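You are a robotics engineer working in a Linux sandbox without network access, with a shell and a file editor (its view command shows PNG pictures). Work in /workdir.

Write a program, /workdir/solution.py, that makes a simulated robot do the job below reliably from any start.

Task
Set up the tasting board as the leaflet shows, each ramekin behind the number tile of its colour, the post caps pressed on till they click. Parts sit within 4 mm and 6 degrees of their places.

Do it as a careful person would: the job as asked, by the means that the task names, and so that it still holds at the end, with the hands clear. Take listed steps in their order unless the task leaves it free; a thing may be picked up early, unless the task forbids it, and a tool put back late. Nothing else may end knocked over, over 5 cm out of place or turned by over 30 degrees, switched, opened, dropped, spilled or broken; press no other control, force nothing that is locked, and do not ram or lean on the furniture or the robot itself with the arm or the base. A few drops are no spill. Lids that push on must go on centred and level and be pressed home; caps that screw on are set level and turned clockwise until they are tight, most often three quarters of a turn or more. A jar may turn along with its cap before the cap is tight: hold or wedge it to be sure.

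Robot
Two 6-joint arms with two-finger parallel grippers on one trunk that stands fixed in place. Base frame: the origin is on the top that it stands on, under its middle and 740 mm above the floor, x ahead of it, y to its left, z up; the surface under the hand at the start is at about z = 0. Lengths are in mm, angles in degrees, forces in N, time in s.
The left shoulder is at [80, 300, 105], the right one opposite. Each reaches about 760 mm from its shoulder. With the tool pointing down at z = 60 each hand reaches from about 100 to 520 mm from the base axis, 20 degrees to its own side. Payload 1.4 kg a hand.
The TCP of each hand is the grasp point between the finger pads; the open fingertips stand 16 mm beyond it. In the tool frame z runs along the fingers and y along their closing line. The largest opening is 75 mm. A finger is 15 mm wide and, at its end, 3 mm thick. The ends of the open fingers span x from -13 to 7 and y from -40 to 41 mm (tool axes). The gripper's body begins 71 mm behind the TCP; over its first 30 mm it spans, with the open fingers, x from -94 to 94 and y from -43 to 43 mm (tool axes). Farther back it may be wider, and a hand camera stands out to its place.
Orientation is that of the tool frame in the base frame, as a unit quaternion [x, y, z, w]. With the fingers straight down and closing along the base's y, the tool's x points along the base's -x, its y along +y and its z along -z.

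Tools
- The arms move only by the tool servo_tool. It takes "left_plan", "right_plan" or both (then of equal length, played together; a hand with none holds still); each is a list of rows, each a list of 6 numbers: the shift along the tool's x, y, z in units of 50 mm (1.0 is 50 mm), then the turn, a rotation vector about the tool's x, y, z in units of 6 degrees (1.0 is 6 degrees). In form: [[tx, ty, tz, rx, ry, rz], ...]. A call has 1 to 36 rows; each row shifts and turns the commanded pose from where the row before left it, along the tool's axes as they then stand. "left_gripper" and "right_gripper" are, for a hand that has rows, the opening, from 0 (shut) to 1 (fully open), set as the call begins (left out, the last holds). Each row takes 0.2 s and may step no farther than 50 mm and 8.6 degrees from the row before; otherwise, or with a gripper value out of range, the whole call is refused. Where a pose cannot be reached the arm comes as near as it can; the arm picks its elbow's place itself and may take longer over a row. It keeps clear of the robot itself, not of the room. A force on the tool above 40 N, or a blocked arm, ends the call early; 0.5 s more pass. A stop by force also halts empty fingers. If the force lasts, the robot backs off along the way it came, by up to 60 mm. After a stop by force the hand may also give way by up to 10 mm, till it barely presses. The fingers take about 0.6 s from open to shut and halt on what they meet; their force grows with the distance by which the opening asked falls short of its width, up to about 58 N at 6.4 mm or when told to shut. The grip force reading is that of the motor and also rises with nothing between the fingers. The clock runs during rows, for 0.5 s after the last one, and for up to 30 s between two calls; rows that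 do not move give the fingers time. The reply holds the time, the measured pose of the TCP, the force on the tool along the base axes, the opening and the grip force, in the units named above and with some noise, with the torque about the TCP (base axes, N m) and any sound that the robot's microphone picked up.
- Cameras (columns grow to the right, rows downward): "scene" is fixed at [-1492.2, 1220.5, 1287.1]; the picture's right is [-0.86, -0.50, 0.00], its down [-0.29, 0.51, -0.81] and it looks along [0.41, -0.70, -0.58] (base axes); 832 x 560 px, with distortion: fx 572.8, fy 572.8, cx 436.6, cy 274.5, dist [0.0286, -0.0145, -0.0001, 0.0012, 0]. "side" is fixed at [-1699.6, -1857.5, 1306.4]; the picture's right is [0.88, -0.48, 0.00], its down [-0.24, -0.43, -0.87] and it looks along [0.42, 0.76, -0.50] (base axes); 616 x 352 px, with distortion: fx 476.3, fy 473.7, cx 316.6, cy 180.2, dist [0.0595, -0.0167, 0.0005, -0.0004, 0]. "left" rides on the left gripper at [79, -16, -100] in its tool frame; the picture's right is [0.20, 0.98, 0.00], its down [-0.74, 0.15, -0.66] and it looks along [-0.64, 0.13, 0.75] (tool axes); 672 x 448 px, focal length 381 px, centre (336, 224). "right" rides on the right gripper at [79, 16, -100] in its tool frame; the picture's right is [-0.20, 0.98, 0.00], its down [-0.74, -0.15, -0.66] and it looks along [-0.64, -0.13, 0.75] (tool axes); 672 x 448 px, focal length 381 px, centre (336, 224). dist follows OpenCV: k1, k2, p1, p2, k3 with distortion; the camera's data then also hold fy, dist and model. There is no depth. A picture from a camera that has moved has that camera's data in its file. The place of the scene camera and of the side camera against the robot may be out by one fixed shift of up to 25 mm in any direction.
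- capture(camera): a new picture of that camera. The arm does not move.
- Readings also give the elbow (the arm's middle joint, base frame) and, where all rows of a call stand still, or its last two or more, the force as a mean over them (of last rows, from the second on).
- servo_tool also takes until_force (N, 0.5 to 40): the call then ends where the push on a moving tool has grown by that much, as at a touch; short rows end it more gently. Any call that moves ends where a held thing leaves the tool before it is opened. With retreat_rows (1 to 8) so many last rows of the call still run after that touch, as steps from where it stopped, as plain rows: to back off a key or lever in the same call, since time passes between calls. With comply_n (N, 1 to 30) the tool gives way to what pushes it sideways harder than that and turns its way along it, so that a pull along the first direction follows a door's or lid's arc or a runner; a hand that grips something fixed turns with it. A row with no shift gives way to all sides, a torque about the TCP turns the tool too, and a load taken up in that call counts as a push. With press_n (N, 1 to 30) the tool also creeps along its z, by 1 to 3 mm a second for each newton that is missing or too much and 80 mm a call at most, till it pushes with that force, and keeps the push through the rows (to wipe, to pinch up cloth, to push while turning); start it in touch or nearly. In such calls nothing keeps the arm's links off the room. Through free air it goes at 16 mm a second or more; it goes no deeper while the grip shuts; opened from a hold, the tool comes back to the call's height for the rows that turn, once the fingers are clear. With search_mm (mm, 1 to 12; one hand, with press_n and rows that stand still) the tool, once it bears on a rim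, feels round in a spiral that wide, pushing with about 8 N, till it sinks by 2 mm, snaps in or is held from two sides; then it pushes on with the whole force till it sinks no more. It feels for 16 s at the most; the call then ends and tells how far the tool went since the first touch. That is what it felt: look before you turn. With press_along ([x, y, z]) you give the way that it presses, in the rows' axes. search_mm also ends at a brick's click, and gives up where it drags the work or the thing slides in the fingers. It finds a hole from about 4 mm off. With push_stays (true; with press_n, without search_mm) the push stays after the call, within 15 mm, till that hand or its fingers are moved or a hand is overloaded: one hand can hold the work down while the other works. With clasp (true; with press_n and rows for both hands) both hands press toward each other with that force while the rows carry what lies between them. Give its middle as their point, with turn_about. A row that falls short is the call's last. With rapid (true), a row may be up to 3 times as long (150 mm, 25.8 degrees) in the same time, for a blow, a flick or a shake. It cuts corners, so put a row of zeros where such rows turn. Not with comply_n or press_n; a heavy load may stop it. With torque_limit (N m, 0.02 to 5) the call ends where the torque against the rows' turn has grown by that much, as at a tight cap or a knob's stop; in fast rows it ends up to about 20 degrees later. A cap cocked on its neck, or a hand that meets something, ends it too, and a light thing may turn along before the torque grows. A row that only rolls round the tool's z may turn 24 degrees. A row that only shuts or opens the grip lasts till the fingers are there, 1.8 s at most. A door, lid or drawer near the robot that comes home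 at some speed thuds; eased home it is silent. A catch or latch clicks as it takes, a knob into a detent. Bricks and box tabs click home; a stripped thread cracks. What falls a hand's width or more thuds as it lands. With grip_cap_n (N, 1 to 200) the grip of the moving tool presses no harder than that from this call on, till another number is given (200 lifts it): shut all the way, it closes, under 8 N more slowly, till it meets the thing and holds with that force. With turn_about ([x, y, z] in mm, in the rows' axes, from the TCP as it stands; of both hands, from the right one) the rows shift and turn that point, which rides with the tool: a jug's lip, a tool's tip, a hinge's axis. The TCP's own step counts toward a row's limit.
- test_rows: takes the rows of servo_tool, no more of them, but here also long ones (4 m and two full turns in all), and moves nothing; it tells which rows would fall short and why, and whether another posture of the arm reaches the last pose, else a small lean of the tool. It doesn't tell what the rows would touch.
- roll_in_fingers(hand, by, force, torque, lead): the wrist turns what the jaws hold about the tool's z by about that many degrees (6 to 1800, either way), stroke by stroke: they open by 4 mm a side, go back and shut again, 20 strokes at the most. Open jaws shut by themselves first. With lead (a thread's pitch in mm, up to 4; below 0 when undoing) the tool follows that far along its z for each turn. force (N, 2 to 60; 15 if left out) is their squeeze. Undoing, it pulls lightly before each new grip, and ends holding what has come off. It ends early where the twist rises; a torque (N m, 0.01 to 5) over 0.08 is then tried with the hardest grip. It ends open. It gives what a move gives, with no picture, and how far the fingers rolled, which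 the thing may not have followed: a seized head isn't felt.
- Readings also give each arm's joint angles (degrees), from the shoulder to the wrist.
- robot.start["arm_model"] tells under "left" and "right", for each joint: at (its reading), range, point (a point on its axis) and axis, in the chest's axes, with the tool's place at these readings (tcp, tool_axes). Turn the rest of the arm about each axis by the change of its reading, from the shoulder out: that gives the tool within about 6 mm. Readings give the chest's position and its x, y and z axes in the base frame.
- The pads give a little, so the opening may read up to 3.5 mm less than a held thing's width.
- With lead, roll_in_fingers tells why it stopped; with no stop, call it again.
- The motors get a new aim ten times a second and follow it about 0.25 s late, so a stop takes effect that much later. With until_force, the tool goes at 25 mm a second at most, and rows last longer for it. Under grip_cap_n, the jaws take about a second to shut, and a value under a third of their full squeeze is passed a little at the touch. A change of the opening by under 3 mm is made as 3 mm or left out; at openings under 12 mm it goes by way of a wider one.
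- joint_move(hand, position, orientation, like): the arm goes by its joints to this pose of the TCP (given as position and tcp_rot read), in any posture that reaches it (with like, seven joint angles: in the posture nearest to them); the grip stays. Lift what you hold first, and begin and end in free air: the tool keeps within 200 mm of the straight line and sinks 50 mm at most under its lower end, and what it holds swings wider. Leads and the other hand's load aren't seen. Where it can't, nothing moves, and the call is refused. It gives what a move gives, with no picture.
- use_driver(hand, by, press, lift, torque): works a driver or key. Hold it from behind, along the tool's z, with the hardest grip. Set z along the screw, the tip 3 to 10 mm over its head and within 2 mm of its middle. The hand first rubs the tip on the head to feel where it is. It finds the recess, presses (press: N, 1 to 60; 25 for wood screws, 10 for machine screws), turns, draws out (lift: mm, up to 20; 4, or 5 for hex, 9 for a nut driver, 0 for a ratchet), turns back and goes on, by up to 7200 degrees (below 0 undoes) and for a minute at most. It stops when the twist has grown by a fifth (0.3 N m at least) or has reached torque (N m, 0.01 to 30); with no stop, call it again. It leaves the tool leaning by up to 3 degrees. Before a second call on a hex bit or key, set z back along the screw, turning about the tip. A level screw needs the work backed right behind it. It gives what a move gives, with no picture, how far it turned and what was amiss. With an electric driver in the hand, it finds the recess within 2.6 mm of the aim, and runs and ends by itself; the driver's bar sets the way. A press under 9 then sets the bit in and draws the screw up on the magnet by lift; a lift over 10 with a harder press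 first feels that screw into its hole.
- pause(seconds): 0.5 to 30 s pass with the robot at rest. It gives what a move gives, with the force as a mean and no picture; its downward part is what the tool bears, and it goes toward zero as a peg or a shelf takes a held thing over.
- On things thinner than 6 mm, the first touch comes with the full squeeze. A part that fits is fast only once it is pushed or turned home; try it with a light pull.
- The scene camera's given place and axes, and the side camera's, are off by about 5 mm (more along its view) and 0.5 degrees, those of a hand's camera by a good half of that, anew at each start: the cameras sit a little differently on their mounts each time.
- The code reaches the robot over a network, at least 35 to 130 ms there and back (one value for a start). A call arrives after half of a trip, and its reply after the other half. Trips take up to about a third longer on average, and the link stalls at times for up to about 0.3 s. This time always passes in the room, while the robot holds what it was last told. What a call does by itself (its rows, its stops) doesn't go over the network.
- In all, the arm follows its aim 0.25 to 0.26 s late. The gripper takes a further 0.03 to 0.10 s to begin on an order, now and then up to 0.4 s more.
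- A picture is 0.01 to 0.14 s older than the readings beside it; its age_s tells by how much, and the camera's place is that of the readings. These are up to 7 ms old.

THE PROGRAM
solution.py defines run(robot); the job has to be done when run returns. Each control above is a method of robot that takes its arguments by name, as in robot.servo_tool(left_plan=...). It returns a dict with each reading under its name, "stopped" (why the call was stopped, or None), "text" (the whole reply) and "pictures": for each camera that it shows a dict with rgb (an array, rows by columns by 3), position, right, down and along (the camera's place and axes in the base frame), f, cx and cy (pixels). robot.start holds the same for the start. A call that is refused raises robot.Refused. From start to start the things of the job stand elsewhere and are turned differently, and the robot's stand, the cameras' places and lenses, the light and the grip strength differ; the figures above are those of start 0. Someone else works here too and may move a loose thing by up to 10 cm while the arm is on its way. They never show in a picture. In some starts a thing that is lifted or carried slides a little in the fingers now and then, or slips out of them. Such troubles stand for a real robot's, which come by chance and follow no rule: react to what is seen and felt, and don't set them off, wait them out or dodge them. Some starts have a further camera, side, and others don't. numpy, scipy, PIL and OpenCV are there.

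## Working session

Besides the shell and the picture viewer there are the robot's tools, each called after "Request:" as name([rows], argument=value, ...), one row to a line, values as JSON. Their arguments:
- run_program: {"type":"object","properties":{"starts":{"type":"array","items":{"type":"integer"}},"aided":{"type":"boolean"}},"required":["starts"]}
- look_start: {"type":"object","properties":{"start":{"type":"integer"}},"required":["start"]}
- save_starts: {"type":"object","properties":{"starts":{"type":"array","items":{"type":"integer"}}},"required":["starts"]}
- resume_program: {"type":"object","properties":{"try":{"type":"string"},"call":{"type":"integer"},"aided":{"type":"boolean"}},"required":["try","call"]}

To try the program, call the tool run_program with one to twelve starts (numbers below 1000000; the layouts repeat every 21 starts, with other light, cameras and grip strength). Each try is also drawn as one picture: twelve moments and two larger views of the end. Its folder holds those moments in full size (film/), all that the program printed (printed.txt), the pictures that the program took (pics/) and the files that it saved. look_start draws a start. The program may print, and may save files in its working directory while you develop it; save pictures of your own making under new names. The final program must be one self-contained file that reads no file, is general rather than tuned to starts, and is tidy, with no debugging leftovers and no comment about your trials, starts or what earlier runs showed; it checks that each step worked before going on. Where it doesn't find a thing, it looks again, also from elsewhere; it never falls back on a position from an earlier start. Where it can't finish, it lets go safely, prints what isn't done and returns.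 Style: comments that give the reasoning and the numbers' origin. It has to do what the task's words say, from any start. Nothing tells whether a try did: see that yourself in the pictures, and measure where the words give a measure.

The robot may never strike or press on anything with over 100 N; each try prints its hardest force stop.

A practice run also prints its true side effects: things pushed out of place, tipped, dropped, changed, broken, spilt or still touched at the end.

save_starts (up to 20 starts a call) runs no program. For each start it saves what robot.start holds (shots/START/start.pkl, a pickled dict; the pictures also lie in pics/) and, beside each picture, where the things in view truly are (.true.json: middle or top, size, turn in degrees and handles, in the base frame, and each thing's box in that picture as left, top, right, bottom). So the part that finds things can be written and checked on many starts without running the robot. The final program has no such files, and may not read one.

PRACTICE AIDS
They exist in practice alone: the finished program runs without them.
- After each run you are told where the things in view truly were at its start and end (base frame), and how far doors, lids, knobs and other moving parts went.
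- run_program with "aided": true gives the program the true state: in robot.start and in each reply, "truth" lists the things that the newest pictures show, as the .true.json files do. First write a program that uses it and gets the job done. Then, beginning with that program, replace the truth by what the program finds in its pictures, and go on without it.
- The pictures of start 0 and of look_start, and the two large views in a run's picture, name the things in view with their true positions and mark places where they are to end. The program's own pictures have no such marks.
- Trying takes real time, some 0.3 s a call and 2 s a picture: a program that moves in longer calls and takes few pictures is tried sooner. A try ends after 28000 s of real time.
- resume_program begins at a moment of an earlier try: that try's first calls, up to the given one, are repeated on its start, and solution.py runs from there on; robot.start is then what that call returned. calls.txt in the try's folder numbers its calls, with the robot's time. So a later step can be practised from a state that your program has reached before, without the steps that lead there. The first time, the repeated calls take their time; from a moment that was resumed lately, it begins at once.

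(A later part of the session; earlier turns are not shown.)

Request:
run_program(starts=[1008,1009,1010,1011,1012,1013,1014,1015,1016,1017,1018,1019])

```text
start 1008: the program ran to its end; ended at 1475 s after 755 calls; force stops 0; side effects: none; picture: runs/032_start1008/film.png
truly, at the start (base frame, mm): tasting board middle [449.0, 32.0, 12.0], turned -82.0 degrees; tasting ramekin middle [483.0, 275.0, 17.0], turned -99.0 degrees; number tile middle [250.0, 114.0, 23.0], turned -98.0 degrees; tasting spoon middle [441.0, -375.0, 70.0], turned -59.0 degrees; tasting ramekin middle [398.0, 273.0, 17.0], turned -71.0 degrees; number tile middle [229.0, -28.0, 23.0], turned -98.0 degrees; tasting spoon middle [493.0, -345.0, 70.0], turned -59.0 degrees; tasting ramekin middle [460.0, 357.0, 17.0], turned -81.0 degrees; number tile middle [260.0, 185.0, 23.0], turned -98.0 degrees; tasting spoon middle [544.0, -314.0, 70.0], turned -59.0 degrees; tasting ramekin middle [333.0, 373.0, 17.0], turned -88.0 degrees; number tile middle [239.0, 43.0, 23.0], turned -98.0 degrees; tasting spoon middle [596.0, -284.0, 70.0], turned -59.0 degrees; rail post middle [441.0, -183.0, 49.0], turned -87.0 degrees; rail post middle [512.0, -179.0, 49.0], turned -87.0 degrees; spoon rail middle [343.0, 16.0, 6.0], turned -84.0 degrees
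truly, at the end (base frame, mm): tasting board middle [449.0, 31.0, 12.0], turned -82.0 degrees; tasting ramekin middle [428.0, 143.0, 33.0], turned -122.0 degrees; number tile middle [378.0, 137.0, 32.0], turned -82.0 degrees; tasting spoon middle [516.0, -74.0, 81.0], turned -82.0 degrees; tasting ramekin middle [437.0, 68.0, 33.0], turned -116.0 degrees; number tile middle [388.0, 62.0, 32.0], turned -82.0 degrees; tasting spoon middle [505.0, 1.0, 81.0], turned -82.0 degrees; tasting ramekin middle [447.0, -7.0, 33.0], turned -133.0 degrees; number tile middle [398.0, -13.0, 32.0], turned -83.0 degrees; tasting spoon middle [485.0, 151.0, 81.0], turned -82.0 degrees; tasting ramekin middle [458.0, -82.0, 33.0], turned -139.0 degrees; number tile middle [408.0, -89.0, 32.0], turned -82.0 degrees; tasting spoon middle [496.0, 76.0, 81.0], turned -82.0 degrees; rail post middle [479.0, 193.0, 53.0], turned 8.0 degrees; rail post middle [521.0, -116.0, 53.0], turned -83.0 degrees; spoon rail middle [500.0, 38.0, 80.0], turned -82.0 degrees
The tasting board is set up.

start 1009: the program ran to its end; ended at 1363 s after 668 calls; force stops 0; side effects: none; picture: runs/032_start1009/film.png
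truly, at the start (base frame, mm): tasting board middle [432.0, -46.0, 12.0], turned -102.0 degrees; tasting ramekin middle [539.0, 176.0, 17.0], turned -91.0 degrees; number tile middle [300.0, 62.0, 23.0], turned -107.0 degrees; tasting spoon middle [418.0, -393.0, 70.0], turned -118.0 degrees; tasting ramekin middle [414.0, 192.0, 17.0], turned -101.0 degrees; number tile middle [258.0, -76.0, 23.0], turned -107.0 degrees; tasting spoon middle [471.0, -421.0, 70.0], turned -118.0 degrees; tasting ramekin middle [585.0, 284.0, 17.0], turned -86.0 degrees; number tile middle [321.0, 131.0, 23.0], turned -107.0 degrees; tasting spoon middle [524.0, -448.0, 70.0], turned -118.0 degrees; tasting ramekin middle [471.0, 301.0, 17.0], turned -65.0 degrees; number tile middle [279.0, -7.0, 23.0], turned -107.0 degrees; tasting spoon middle [578.0, -476.0, 70.0], turned -118.0 degrees; rail post middle [372.0, -283.0, 49.0], turned -123.0 degrees; rail post middle [432.0, -322.0, 49.0], turned -123.0 degrees; spoon rail middle [182.0, 125.0, 6.0], turned -116.0 degrees
truly, at the end (base frame, mm): tasting board middle [432.0, -46.0, 12.0], turned -102.0 degrees; tasting ramekin middle [449.0, 66.0, 33.0], turned -104.0 degrees; number tile middle [400.0, 77.0, 32.0], turned -102.0 degrees; tasting spoon middle [461.0, -169.0, 81.0], turned -102.0 degrees; tasting ramekin middle [435.0, -8.0, 33.0], turned -127.0 degrees; number tile middle [385.0, 2.0, 32.0], turned -102.0 degrees; tasting spoon middle [475.0, -94.0, 81.0], turned -103.0 degrees; tasting ramekin middle [418.0, -82.0, 33.0], turned -131.0 degrees; number tile middle [370.0, -72.0, 32.0], turned -102.0 degrees; tasting spoon middle [507.0, 55.0, 81.0], turned -101.0 degrees; tasting ramekin middle [404.0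, -157.0, 33.0], turned -124.0 degrees; number tile middle [354.0, -147.0, 32.0], turned -101.0 degrees; tasting spoon middle [491.0, -19.0, 81.0], turned -102.0 degrees; rail post middle [452.0, -210.0, 53.0], turned -102.0 degrees; rail post middle [515.0, 96.0, 53.0], turned -12.0 degrees; spoon rail middle [483.0, -57.0, 80.0], turned -102.0 degrees
The tasting board is set up.

start 1010: the program ran to its end; ended at 1269 s after 653 calls; force stops 0; side effects: none; picture: runs/032_start1010/film.png
truly, at the start (base frame, mm): tasting board middle [428.0, -105.0, 12.0], turned -99.0 degrees; tasting ramekin middle [502.0, 129.0, 17.0], turned -128.0 degrees; number tile middle [277.0, -89.0, 23.0], turned -110.0 degrees; tasting spoon middle [200.0, -449.0, 70.0], turned -93.0 degrees; tasting ramekin middle [389.0, 138.0, 17.0], turned -101.0 degrees; tasting spoon middle [259.0, -452.0, 70.0], turned -93.0 degrees; tasting ramekin middle [555.0, 237.0, 17.0], turned -104.0 degrees; number tile middle [301.0, -21.0, 23.0], turned -110.0 degrees; tasting spoon middle [319.0, -456.0, 70.0], turned -93.0 degrees; tasting ramekin middle [451.0, 243.0, 17.0], turned -106.0 degrees; number tile middle [253.0, -157.0, 23.0], turned -110.0 degrees; tasting spoon middle [379.0, -459.0, 70.0], turned -93.0 degrees; rail post middle [320.0, -370.0, 49.0], turned -94.0 degrees; rail post middle [392.0, -374.0, 49.0], turned -94.0 degrees; spoon rail middle [197.0, 84.0, 6.0], turned -103.0 degrees; post cap middle [282.0, 71.0, 9.0], turned -97.0 degrees
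truly, at the end (base frame, mm): tasting board middle [428.0, -105.0, 12.0], turned -99.0 degrees; tasting ramekin middle [441.0, 9.0, 33.0], turned -151.0 degrees; number tile middle [392.0, 17.0, 32.0], turned -100.0 degrees; tasting spoon middle [473.0, -152.0, 81.0], turned -100.0 degrees; tasting ramekin middle [429.0, -66.0, 33.0], turned -110.0 degrees; number tile middle [379.0, -59.0, 32.0], turned -99.0 degrees; tasting spoon middle [461.0, -226.0, 81.0], turned -100.0 degrees; tasting ramekin middle [416.0, -141.0, 33.0], turned -157.0 degrees; number tile middle [367.0, -134.0, 32.0], turned -99.0 degrees; tasting spoon middle [486.0, -76.0, 81.0], turned -100.0 degrees; tasting ramekin middle [403.0, -216.0, 33.0], turned -146.0 degrees; number tile middle [354.0, -209.0, 32.0], turned -99.0 degrees; tasting spoon middle [498.0, -1.0, 81.0], turned -100.0 degrees; rail post middle [454.0, -268.0, 53.0], turned -100.0 degrees; rail post middle [505.0, 40.0, 53.0], turned -9.0 degrees; spoon rail middle [479.0, -114.0, 80.0], turned -100.0 degrees
The tasting board is set up.

start 1011: the program ran to its end; ended at 1229 s after 636 calls; force stops 0; side effects: none; picture: runs/032_start1011/film.png
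truly, at the start (base frame, mm): tasting board middle [471.0, 95.0, 12.0], turned -100.0 degrees; tasting ramekin middle [560.0, 329.0, 17.0], turned -100.0 degrees; number tile middle [330.0, 118.0, 23.0], turned -106.0 degrees; tasting spoon middle [293.0, -181.0, 70.0], turned -98.0 degrees; tasting ramekin middle [327.0, 297.0, 17.0], turned -133.0 degrees; number tile middle [290.0, -20.0, 23.0], turned -106.0 degrees; tasting spoon middle [352.0, -190.0, 70.0], turned -98.0 degrees; tasting ramekin middle [684.0, 395.0, 17.0], turned -110.0 degrees; number tile middle [350.0, 187.0, 23.0], turned -106.0 degrees; tasting spoon middle [412.0, -198.0, 70.0], turned -98.0 degrees; tasting ramekin middle [463.0, 431.0, 17.0], turned -66.0 degrees; number tile middle [310.0, 49.0, 23.0], turned -106.0 degrees; tasting spoon middle [471.0, -206.0, 70.0], turned -98.0 degrees; rail post middle [372.0, -100.0, 49.0], turned -104.0 degrees; rail post middle [442.0, -117.0, 49.0], turned -104.0 degrees; spoon rail middle [221.0, 81.0, 6.0], turned 72.0 degrees
truly, at the end (base frame, mm): tasting board middle [471.0, 95.0, 12.0], turned -100.0 degrees; tasting ramekin middle [484.0, 209.0, 33.0], turned -111.0 degrees; number tile middle [435.0, 217.0, 32.0], turned -100.0 degrees; tasting spoon middle [543.0, 198.0, 81.0], turned -99.0 degrees; tasting ramekin middle [471.0, 133.0, 33.0], turned -157.0 degrees; number tile middle [422.0, 142.0, 32.0], turned -100.0 degrees; tasting spoon middle [530.0, 124.0, 81.0], turned -101.0 degrees; tasting ramekin middle [458.0, 59.0, 33.0], turned 163.0 degrees; number tile middle [409.0, 68.0, 32.0], turned -99.0 degrees; tasting spoon middle [516.0, 48.0, 81.0], turned -100.0 degrees; tasting ramekin middle [445.0, -16.0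, 33.0], turned -122.0 degrees; tasting spoon middle [503.0, -26.0, 81.0], turned -101.0 degrees; rail post middle [549.0, 240.0, 53.0], turned -100.0 degrees; rail post middle [496.0, -68.0, 53.0], turned -100.0 degrees; spoon rail middle [522.0, 87.0, 80.0], turned 80.0 degrees; post cap middle [496.0, -68.0, 95.0], turned -132.0 degrees
The tasting board is set up.

start 1012: the program ran to its end; ended at 1298 s after 643 calls; force stops 0; side effects: none; picture: runs/032_start1012/film.png
truly, at the start (base frame, mm): tasting board middle [441.0, 168.0, 12.0], turned -98.0 degrees; tasting ramekin middle [504.0, 416.0, 17.0], turned -103.0 degrees; number tile middle [231.0, 251.0, 23.0], turned -83.0 degrees; tasting spoon middle [273.0, -109.0, 70.0], turned -128.0 degrees; tasting ramekin middle [411.0, 420.0, 17.0], turned -112.0 degrees; number tile middle [249.0, 108.0, 23.0], turned -83.0 degrees; tasting spoon middle [320.0, -147.0, 70.0], turned -128.0 degrees; tasting ramekin middle [589.0, 499.0, 17.0], turned -107.0 degrees; number tile middle [222.0, 323.0, 23.0], turned -83.0 degrees; tasting spoon middle [367.0, -184.0, 70.0], turned -128.0 degrees; tasting ramekin middle [438.0, 517.0, 17.0], turned -91.0 degrees; number tile middle [240.0, 180.0, 23.0], turned -83.0 degrees; tasting spoon middle [414.0, -221.0, 70.0], turned -128.0 degrees; rail post middle [339.0, -41.0, 49.0], turned -91.0 degrees; rail post middle [411.0, -42.0, 49.0], turned -91.0 degrees; spoon rail middle [334.0, 192.0, 6.0], turned -97.0 degrees
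truly, at the end (base frame, mm): tasting board middle [441.0, 168.0, 12.0], turned -98.0 degrees; tasting ramekin middle [450.0, 282.0, 33.0], turned -126.0 degrees; number tile middle [401.0, 288.0, 32.0], turned -97.0 degrees; tasting spoon middle [509.0, 274.0, 81.0], turned -97.0 degrees; tasting ramekin middle [440.0, 207.0, 33.0], turned -135.0 degrees; number tile middle [391.0, 213.0, 32.0], turned -98.0 degrees; tasting spoon middle [487.0, 123.0, 81.0], turned -98.0 degrees; tasting ramekin middle [429.0, 131.0, 33.0], turned -146.0 degrees; number tile middle [381.0, 138.0, 32.0], turned -97.0 degrees; tasting spoon middle [477.0, 47.0, 81.0], turned -98.0 degrees; tasting ramekin middle [421.0, 57.0, 33.0], turned -159.0 degrees; number tile middle [371.0, 63.0, 32.0], turned -98.0 degrees; tasting spoon middle [499.0, 198.0, 81.0], turned -97.0 degrees; rail post middle [514.0, 316.0, 53.0], turned -8.0 degrees; rail post middle [472.0, 7.0, 53.0], turned -97.0 degrees; spoon rail middle [493.0, 161.0, 80.0], turned -98.0 degrees
The tasting board is set up.

start 1013: the program ran to its end; ended at 1314 s after 660 calls; force stops 0; side effects: none; picture: runs/032_start1013/film.png
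truly, at the start (base frame, mm): tasting board middle [412.0, 14.0, 12.0], turned -93.0 degrees; tasting ramekin middle [465.0, 253.0, 17.0], turned -74.0 degrees; number tile middle [226.0, -34.0, 23.0], turned -107.0 degrees; tasting spoon middle [324.0, -327.0, 70.0], turned -102.0 degrees; tasting ramekin middle [349.0, 247.0, 17.0], turned -63.0 degrees; number tile middle [183.0, -172.0, 23.0], turned -107.0 degrees; tasting spoon middle [383.0, -340.0, 70.0], turned -102.0 degrees; tasting ramekin middle [478.0, 360.0, 17.0], turned -86.0 degrees; number tile middle [247.0, 35.0, 23.0], turned -107.0 degrees; tasting spoon middle [442.0, -352.0, 70.0], turned -102.0 degrees; tasting ramekin middle [384.0, 361.0, 17.0], turned -98.0 degrees; number tile middle [204.0, -103.0, 23.0], turned -107.0 degrees; tasting spoon middle [500.0, -365.0, 70.0], turned -102.0 degrees; rail post middle [314.0, -212.0, 49.0], turned -128.0 degrees; rail post middle [371.0, -256.0, 49.0], turned -128.0 degrees; spoon rail middle [298.0, 21.0, 6.0], turned -93.0 degrees
truly, at the end (base frame, mm): tasting board middle [412.0, 14.0, 12.0], turned -93.0 degrees; tasting ramekin middle [412.0, 128.0, 33.0], turned -92.0 degrees; number tile middle [363.0, 130.0, 32.0], turned -93.0 degrees; tasting spoon middle [457.0, -103.0, 81.0], turned -93.0 degrees; tasting ramekin middle [408.0, 53.0, 33.0], turned -81.0 degrees; number tile middle [358.0, 54.0, 32.0], turned -93.0 degrees; tasting spoon middle [462.0, -28.0, 81.0], turned -94.0 degrees; tasting ramekin middle [403.0, -23.0, 33.0], turned -149.0 degrees; number tile middle [354.0, -21.0, 32.0], turned -94.0 degrees; tasting spoon middle [470.0, 124.0, 81.0], turned -94.0 degrees; tasting ramekin middle [399.0, -99.0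, 33.0], turned -140.0 degrees; number tile middle [349.0, -98.0, 32.0], turned -93.0 degrees; tasting spoon middle [466.0, 49.0, 81.0], turned -94.0 degrees; rail post middle [455.0, -145.0, 53.0], turned 177.0 degrees; rail post middle [472.0, 166.0, 53.0], turned -93.0 degrees; spoon rail middle [464.0, 11.0, 80.0], turned -93.0 degrees
The tasting board is set up.

start 1014: the program ran to its end; ended at 1311 s after 655 calls; force stops 0; side effects: none; picture: runs/032_start1014/film.png
truly, at the start (base frame, mm): tasting board middle [440.0, -16.0, 12.0], turned -106.0 degrees; tasting ramekin middle [526.0, 213.0, 17.0], turned -107.0 degrees; number tile middle [283.0, 86.0, 23.0], turned -107.0 degrees; tasting spoon middle [231.0, -369.0, 70.0], turned -89.0 degrees; tasting ramekin middle [433.0, 215.0, 17.0], turned -103.0 degrees; number tile middle [242.0, -52.0, 23.0], turned -107.0 degrees; tasting spoon middle [291.0, -368.0, 70.0], turned -89.0 degrees; tasting ramekin middle [631.0, 251.0, 17.0], turned -132.0 degrees; number tile middle [303.0, 155.0, 23.0], turned -107.0 degrees; tasting spoon middle [350.0, -367.0, 70.0], turned -89.0 degrees; tasting ramekin middle [523.0, 302.0, 17.0], turned -80.0 degrees; number tile middle [262.0, 17.0, 23.0], turned -107.0 degrees; tasting spoon middle [410.0, -366.0, 70.0], turned -89.0 degrees; rail post middle [244.0, -216.0, 49.0], turned -92.0 degrees; rail post middle [316.0, -218.0, 49.0], turned -92.0 degrees; spoon rail middle [325.0, 12.0, 6.0], turned -100.0 degrees
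truly, at the end (base frame, mm): tasting board middle [440.0, -16.0, 12.0], turned -106.0 degrees; tasting ramekin middle [464.0, 95.0, 33.0], turned -124.0 degrees; number tile middle [417.0, 109.0, 32.0], turned -106.0 degrees; tasting spoon middle [460.0, -140.0, 81.0], turned -106.0 degrees; tasting ramekin middle [444.0, 23.0, 33.0], turned -120.0 degrees; number tile middle [396.0, 35.0, 32.0], turned -106.0 degrees; tasting spoon middle [521.0, 79.0, 81.0], turned -106.0 degrees; tasting ramekin middle [425.0, -51.0, 33.0], turned 166.0 degrees; number tile middle [376.0, -38.0, 32.0], turned -105.0 degrees; tasting spoon middle [500.0, 6.0, 81.0], turned -105.0 degrees; tasting ramekin middle [404.0, -125.0, 33.0], turned -128.0 degrees; number tile middle [355.0, -111.0, 32.0], turned -106.0 degrees; tasting spoon middle [480.0, -66.0, 81.0], turned -106.0 degrees; rail post middle [448.0, -180.0, 53.0], turned -105.0 degrees; spoon rail middle [490.0, -31.0, 80.0], turned -106.0 degrees; post cap middle [448.0, -180.0, 95.0], turned -115.0 degrees
The tasting board is set up.

start 1015: the program ran to its end; ended at 1361 s after 698 calls; force stops 0; side effects: none; picture: runs/032_start1015/film.png
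truly, at the start (base frame, mm): tasting board middle [334.0, -21.0, 12.0], turned -92.0 degrees; tasting ramekin middle [390.0, 204.0, 17.0], turned -92.0 degrees; number tile middle [210.0, 0.0, 23.0], turned -98.0 degrees; tasting spoon middle [339.0, -400.0, 70.0], turned -86.0 degrees; tasting ramekin middle [301.0, 211.0, 17.0], turned -94.0 degrees; number tile middle [190.0, -143.0, 23.0], turned -98.0 degrees; tasting spoon middle [399.0, -395.0, 70.0], turned -86.0 degrees; tasting ramekin middle [434.0, 309.0, 17.0], turned -66.0 degrees; number tile middle [220.0, 71.0, 23.0], turned -98.0 degrees; tasting spoon middle [459.0, -391.0, 70.0], turned -86.0 degrees; tasting ramekin middle [285.0, 300.0, 17.0], turned -85.0 degrees; number tile middle [200.0, -71.0, 23.0], turned -98.0 degrees; tasting spoon middle [519.0, -386.0, 70.0], turned -86.0 degrees; rail post middle [335.0, -293.0, 49.0], turned -96.0 degrees; rail post middle [406.0, -301.0, 49.0], turned -96.0 degrees; spoon rail middle [108.0, -41.0, 6.0], turned 95.0 degrees
truly, at the end (base frame, mm): tasting board middle [334.0, -21.0, 12.0], turned -92.0 degrees; tasting ramekin middle [332.0, 94.0, 33.0], turned -109.0 degrees; number tile middle [282.0, 96.0, 32.0], turned -93.0 degrees; tasting spoon middle [384.0, -60.0, 81.0], turned -94.0 degrees; tasting ramekin middle [329.0, 18.0, 33.0], turned -142.0 degrees; number tile middle [279.0, 19.0, 32.0], turned -92.0 degrees; tasting spoon middle [387.0, 16.0, 81.0], turned -94.0 degrees; tasting ramekin middle [326.0, -58.0, 33.0], turned -114.0 degrees; number tile middle [276.0, -56.0, 32.0], turned -93.0 degrees; tasting spoon middle [381.0, -137.0, 81.0], turned -94.0 degrees; tasting ramekin middle [323.0, -135.0, 33.0], turned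 -162.0 degrees; number tile middle [273.0, -133.0, 32.0], turned -92.0 degrees; tasting spoon middle [391.0, 91.0, 81.0], turned -92.0 degrees; rail post middle [392.0, 133.0, 53.0], turned -2.0 degrees; rail post middle [379.0, -178.0, 53.0], turned -92.0 degrees; spoon rail middle [386.0, -22.0, 80.0], turned 88.0 degrees
The tasting board is set up.

start 1016: the program ran to its end; ended at 1268 s after 647 calls; force stops 0; side effects: none; picture: runs/032_start1016/film.png
truly, at the start (base frame, mm): tasting board middle [362.0, 23.0, 12.0], turned -90.0 degrees; tasting ramekin middle [414.0, 266.0, 17.0], turned -92.0 degrees; number tile middle [201.0, 26.0, 23.0], turned -94.0 degrees; tasting ramekin middle [334.0, 273.0, 17.0], turned -115.0 degrees; number tile middle [191.0, -118.0, 23.0], turned -94.0 degrees; tasting spoon middle [311.0, -342.0, 70.0], turned -62.0 degrees; tasting ramekin middle [513.0, 350.0, 17.0], turned -124.0 degrees; number tile middle [205.0, 98.0, 23.0], turned -94.0 degrees; tasting spoon middle [364.0, -315.0, 70.0], turned -62.0 degrees; tasting ramekin middle [411.0, 363.0, 17.0], turned -62.0 degrees; number tile middle [196.0, -46.0, 23.0], turned -94.0 degrees; tasting spoon middle [419.0, -288.0, 70.0], turned -2.0 degrees; rail post middle [283.0, -205.0, 49.0], turned -94.0 degrees; rail post middle [355.0, -209.0, 49.0], turned -94.0 degrees; spoon rail middle [249.0, 64.0, 6.0], turned -93.0 degrees; post cap middle [231.0, 378.0, 9.0], turned -122.0 degrees
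truly, at the end (base frame, mm): tasting board middle [362.0, 23.0, 12.0], turned -90.0 degrees; tasting ramekin middle [356.0, 138.0, 33.0], turned -123.0 degrees; number tile middle [306.0, 138.0, 32.0], turned -90.0 degrees; tasting spoon middle [415.0, -15.0, 81.0], turned -90.0 degrees; tasting ramekin middle [356.0, 62.0, 33.0], turned -160.0 degrees; number tile middle [306.0, 61.0, 32.0], turned -90.0 degrees; tasting spoon middle [414.0, 136.0, 81.0], turned -90.0 degrees; tasting ramekin middle [357.0, -14.0, 33.0], turned -168.0 degrees; number tile middle [306.0, -14.0, 32.0], turned -90.0 degrees; tasting spoon middle [415.0, -91.0, 81.0], turned -91.0 degrees; tasting ramekin middle [356.0, -90.0, 33.0], turned -138.0 degrees; number tile middle [306.0, -91.0, 32.0], turned -90.0 degrees; tasting spoon middle [414.0, 62.0, 81.0], turned -90.0 degrees; rail post middle [414.0, 180.0, 53.0], turned 0.0 degrees; rail post middle [414.0, -133.0, 53.0], turned -90.0 degrees; spoon rail middle [414.0, 23.0, 80.0], turned -90.0 degrees
The tasting board is set up.

start 1017: the program ran to its end; ended at 1310 s after 641 calls; force stops 0; side effects: none; picture: runs/032_start1017/film.png
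truly, at the start (base frame, mm): tasting board middle [444.0, 54.0, 12.0], turned -77.0 degrees; tasting ramekin middle [436.0, 287.0, 17.0], turned -79.0 degrees; number tile middle [256.0, -20.0, 23.0], turned -85.0 degrees; tasting spoon middle [357.0, -388.0, 70.0], turned -50.0 degrees; tasting ramekin middle [352.0, 274.0, 17.0], turned -73.0 degrees; number tile middle [270.0, -163.0, 23.0], turned -85.0 degrees; tasting spoon middle [400.0, -347.0, 70.0], turned -59.0 degrees; tasting ramekin middle [479.0, 381.0, 17.0], turned -86.0 degrees; number tile middle [249.0, 52.0, 23.0], turned -85.0 degrees; tasting spoon middle [449.0, -310.0, 70.0], turned -50.0 degrees; tasting ramekin middle [311.0, 379.0, 17.0], turned -82.0 degrees; number tile middle [263.0, -91.0, 23.0], turned -85.0 degrees; tasting spoon middle [494.0, -271.0, 70.0], turned -50.0 degrees; rail post middle [423.0, -195.0, 49.0], turned -97.0 degrees; rail post middle [495.0, -203.0, 49.0], turned -97.0 degrees; spoon rail middle [309.0, 14.0, 6.0], turned -77.0 degrees
truly, at the end (base frame, mm): tasting board middle [444.0, 54.0, 12.0], turned -77.0 degrees; tasting ramekin middle [412.0, 164.0, 33.0], turned -96.0 degrees; number tile middle [365.0, 154.0, 32.0], turned -77.0 degrees; tasting spoon middle [518.0, -46.0, 81.0], turned -78.0 degrees; tasting ramekin middle [430.0, 90.0, 33.0], turned -105.0 degrees; number tile middle [381.0, 78.0, 32.0], turned -77.0 degrees; tasting spoon middle [503.0, 29.0, 81.0], turned -77.0 degrees; tasting ramekin middle [446.0, 16.0, 33.0], turned -134.0 degrees; number tile middle [397.0, 4.0, 32.0], turned -77.0 degrees; tasting ramekin middle [462.0, -58.0, 33.0], turned -148.0 degrees; number tile middle [414.0, -69.0, 32.0], turned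 -77.0 degrees; tasting spoon middle [469.0, 177.0, 81.0], turned -80.0 degrees; rail post middle [460.0, 217.0, 53.0], turned 13.0 degrees; rail post middle [529.0, -87.0, 53.0], turned -77.0 degrees; spoon rail middle [494.0, 65.0, 80.0], turned -77.0 degrees; post cap middle [529.0, -87.0, 95.0], turned -99.0 degrees
The tasting board is set up.

start 1018: the program ran to its end; ended at 1117 s after 572 calls; force stops 0; side effects: none; picture: runs/032_start1018/film.png
truly, at the start (base frame, mm): tasting board middle [445.0, -30.0, 12.0], turned -91.0 degrees; tasting ramekin middle [502.0, 216.0, 17.0], turned -91.0 degrees; number tile middle [244.0, 73.0, 23.0], turned -88.0 degrees; tasting spoon middle [417.0, -370.0, 70.0], turned -105.0 degrees; tasting ramekin middle [414.0, 206.0, 17.0], turned 144.0 degrees; number tile middle [248.0, -71.0, 23.0], turned -88.0 degrees; tasting spoon middle [475.0, -386.0, 70.0], turned -105.0 degrees; tasting ramekin middle [525.0, 305.0, 17.0], turned -92.0 degrees; number tile middle [242.0, 145.0, 23.0], turned -88.0 degrees; tasting spoon middle [533.0, -401.0, 70.0], turned -105.0 degrees; tasting ramekin middle [377.0, 326.0, 17.0], turned -81.0 degrees; number tile middle [246.0, 1.0, 23.0], turned -88.0 degrees; tasting spoon middle [590.0, -417.0, 70.0], turned -105.0 degrees; rail post middle [332.0, -269.0, 49.0], turned -99.0 degrees; rail post middle [403.0, -280.0, 49.0], turned -99.0 degrees; spoon rail middle [318.0, -30.0, 6.0], turned -99.0 degrees
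truly, at the end (base frame, mm): tasting board middle [445.0, -30.0, 12.0], turned -91.0 degrees; tasting ramekin middle [440.0, 85.0, 33.0], turned -107.0 degrees; number tile middle [390.0, 85.0, 32.0], turned -91.0 degrees; tasting spoon middle [496.0, -145.0, 81.0], turned -90.0 degrees; tasting ramekin middle [439.0, 9.0, 33.0], turned 129.0 degrees; number tile middle [389.0, 9.0, 32.0], turned -90.0 degrees; tasting spoon middle [497.0, -69.0, 81.0], turned -91.0 degrees; tasting ramekin middle [438.0, -68.0, 33.0], turned -138.0 degrees; number tile middle [388.0, -68.0, 32.0], turned -90.0 degrees; tasting spoon middle [498.0, 84.0, 81.0], turned -91.0 degrees; tasting ramekin middle [438.0, -144.0, 33.0], turned -128.0 degrees; number tile middle [388.0, -143.0, 32.0], turned -90.0 degrees; tasting spoon middle [498.0, 8.0, 81.0], turned -90.0 degrees; rail post middle [499.0, 125.0, 53.0], turned 0.0 degrees; rail post middle [495.0, -187.0, 53.0], turned -91.0 degrees; spoon rail middle [497.0, -31.0, 80.0], turned -91.0 degrees
The tasting board is set up.

start 1019: the program ran to its end; ended at 1450 s after 706 calls; force stops 0; side effects: none; picture: runs/032_start1019/film.png
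truly, at the start (base frame, mm): tasting board middle [425.0, 42.0, 12.0], turned -78.0 degrees; tasting ramekin middle [413.0, 279.0, 17.0], turned -93.0 degrees; number tile middle [227.0, 48.0, 23.0], turned -99.0 degrees; tasting spoon middle [344.0, -341.0, 70.0], turned -91.0 degrees; tasting ramekin middle [295.0, 244.0, 17.0], turned -67.0 degrees; number tile middle [204.0, -95.0, 23.0], turned -99.0 degrees; tasting spoon middle [404.0, -342.0, 70.0], turned -91.0 degrees; tasting ramekin middle [489.0, 387.0, 17.0], turned -98.0 degrees; number tile middle [239.0, 119.0, 23.0], turned -99.0 degrees; tasting spoon middle [464.0, -342.0, 70.0], turned -91.0 degrees; tasting ramekin middle [351.0, 351.0, 17.0], turned -63.0 degrees; number tile middle [216.0, -23.0, 23.0], turned -99.0 degrees; rail post middle [424.0, -249.0, 49.0], turned -63.0 degrees; rail post middle [488.0, -216.0, 49.0], turned -63.0 degrees; spoon rail middle [325.0, -1.0, 6.0], turned -79.0 degrees; post cap middle [209.0, 208.0, 9.0], turned -78.0 degrees
truly, at the end (base frame, mm): tasting board middle [425.0, 42.0, 12.0], turned -78.0 degrees; tasting ramekin middle [394.0, 153.0, 33.0], turned -125.0 degrees; number tile middle [346.0, 141.0, 32.0], turned -78.0 degrees; tasting spoon middle [500.0, -57.0, 81.0], turned -77.0 degrees; tasting ramekin middle [411.0, 79.0, 33.0], turned -84.0 degrees; number tile middle [361.0, 68.0, 32.0], turned -78.0 degrees; tasting spoon middle [484.0, 17.0, 81.0], turned -78.0 degrees; tasting ramekin middle [427.0, 5.0, 33.0], turned -163.0 degrees; number tile middle [378.0, -6.0, 32.0], turned -78.0 degrees; tasting spoon middle [452.0, 164.0, 81.0], turned -77.0 degrees; tasting ramekin middle [443.0, -71.0, 33.0], turned -120.0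 degrees; number tile middle [395.0, -82.0, 32.0], turned -77.0 degrees; tasting spoon middle [467.0, 91.0, 81.0], turned -78.0 degrees; rail post middle [442.0, 206.0, 53.0], turned 13.0 degrees; rail post middle [509.0, -99.0, 53.0], turned -78.0 degrees; spoon rail middle [476.0, 53.0, 80.0], turned -78.0 degrees
The tasting board is set up.
```

```bash
cd /workdir && cp solution.py data/solution_032.py && rm -rf src_bak8 && cp -r src src_bak8 && ls runs/032_start1008 runs/032_start1008/film && ls runs/032_start1008/pics | tail -5 && tail -5 runs/032_start1008/calls.txt | cut -c1-250 && python3 -c "
from PIL import Image
print(Image.open('runs/032_start1008/film.png').size)"
```

```text
runs/032_start1008:
calls.txt
film
film.png
pics
printed.txt
solution.py

runs/032_start1008/film:
00_0s.png
01_36s.png
02_99s.png
03_151s.png
04_242s.png
05_343s.png
06_524s.png
07_726s.png
08_902s.png
09_1054s.png
10_1299s.png
11_1475s.png
810_left.png
812_right.json
812_right.png
814_left.json
814_left.png
751 1463.0 s capture
752 1465.8 s servo_tool
753 1465.8 s capture
754 1470.7 s servo_tool
755 1475.5 s servo_tool
(1280, 1000)
```

View /workdir/runs/032_start1011/film.png

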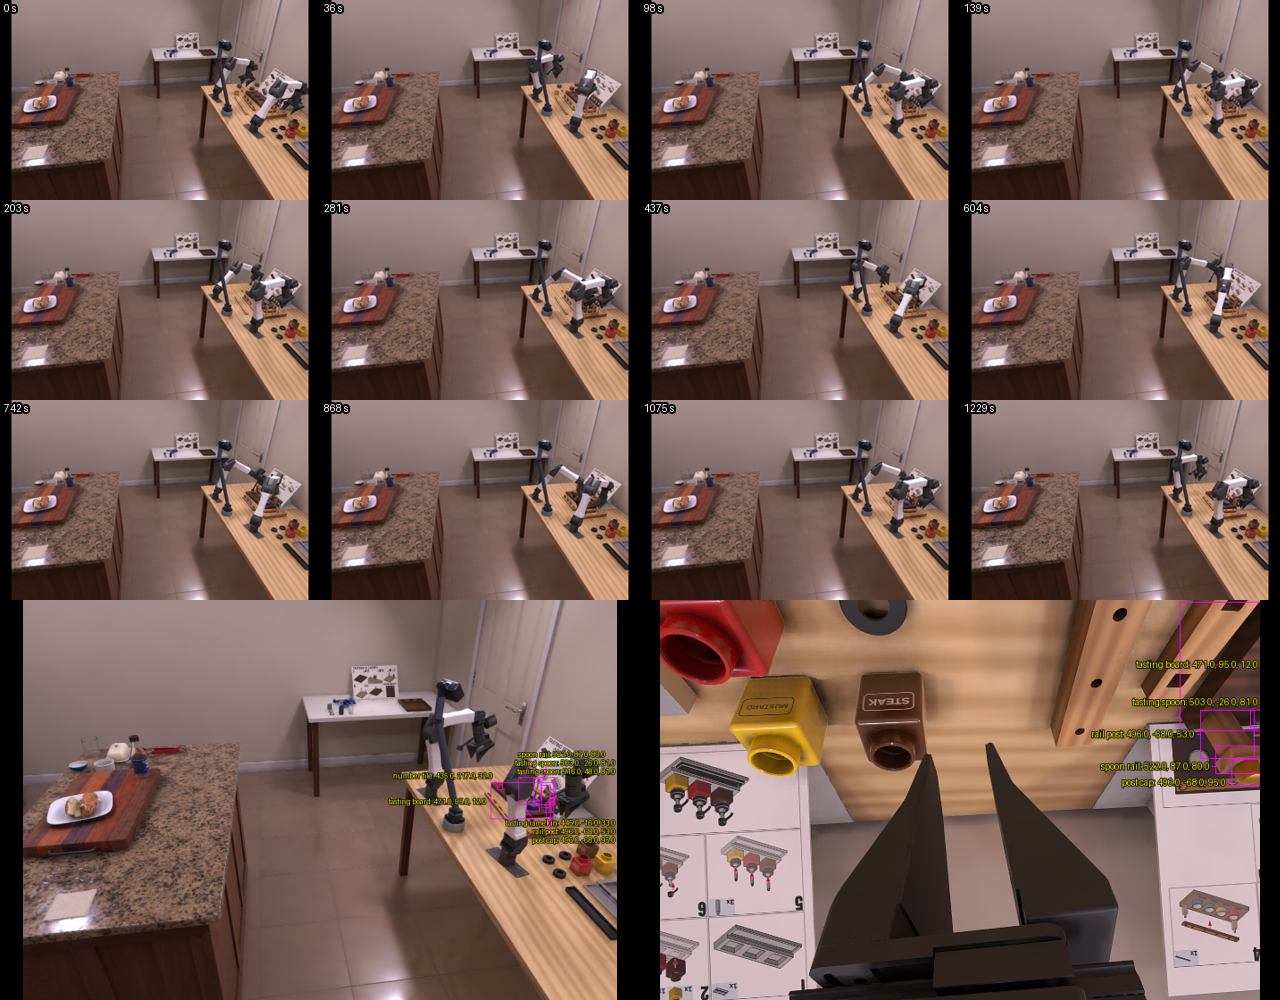

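```bash
cd /workdir && cat > dev/ends.py <<'E'
"""montage of the last hand pictures of some runs: ends.py out.png run1 run2 ..."""
import sys,glob,os,cv2,numpy as np
rows=[]
for r in sys.argv[2:]:
    fs=sorted(glob.glob(f'/workdir/runs/{r}/pics/*.png'),key=lambda f:int(os.path.basename(f).split('_')[0]))[-9:]
    ims=[cv2.imread(f) for f in fs]
    def score(im):
        h=cv2.cvtColor(cv2.GaussianBlur(im,(0,0),2),cv2.COLOR_BGR2HSV).astype(int);H,S,V=h[...,0],h[...,1],h[...,2]
        c=[((H<5)|(H>172))&(S>150)&(V>50),(H>18)&(H<32)&(S>170)&(V>70),(H>40)&(H<85)&(S>60)&(V>25),(H>100)&(H<135)&(S>80)&(V>25)]
        return sum(np.log(m.sum()+20) for m in c)
    best=sorted(np.argsort([-score(i) for i in ims])[:3])
    row=np.hstack([cv2.resize(ims[k][::-1,::-1],(600,400),interpolation=cv2.INTER_AREA) for k in best])
    cv2.putText(row,r,(5,22),0,0.7,(0,255,255),2)
    rows.append(row)
cv2.imwrite(sys.argv[1],np.vstack(rows))
E
for g in "1008 1009 1010 1011" "1012 1013 1014 1015" "1016 1017 1018 1019"; do set -- $g; python3 dev/ends.py /tmp/e$1.png 032_start$1 032_start$2 032_start$3 032_start$4; done; cat runs/032_*/printed.txt | sort | uniq -c; for r in runs/032_*; do echo $r $(grep -c . $r/calls.txt) $(grep -v "capture$\|servo_tool$" $r/calls.txt | cut -c1-150); done
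```

```text
     12 The tasting board is set up.
runs/032_start1008 755
runs/032_start1009 668
runs/032_start1010 653
runs/032_start1011 636
runs/032_start1012 643
runs/032_start1013 660
runs/032_start1014 655
runs/032_start1015 698
runs/032_start1016 647
runs/032_start1017 641
runs/032_start1018 572
runs/032_start1019 706
```

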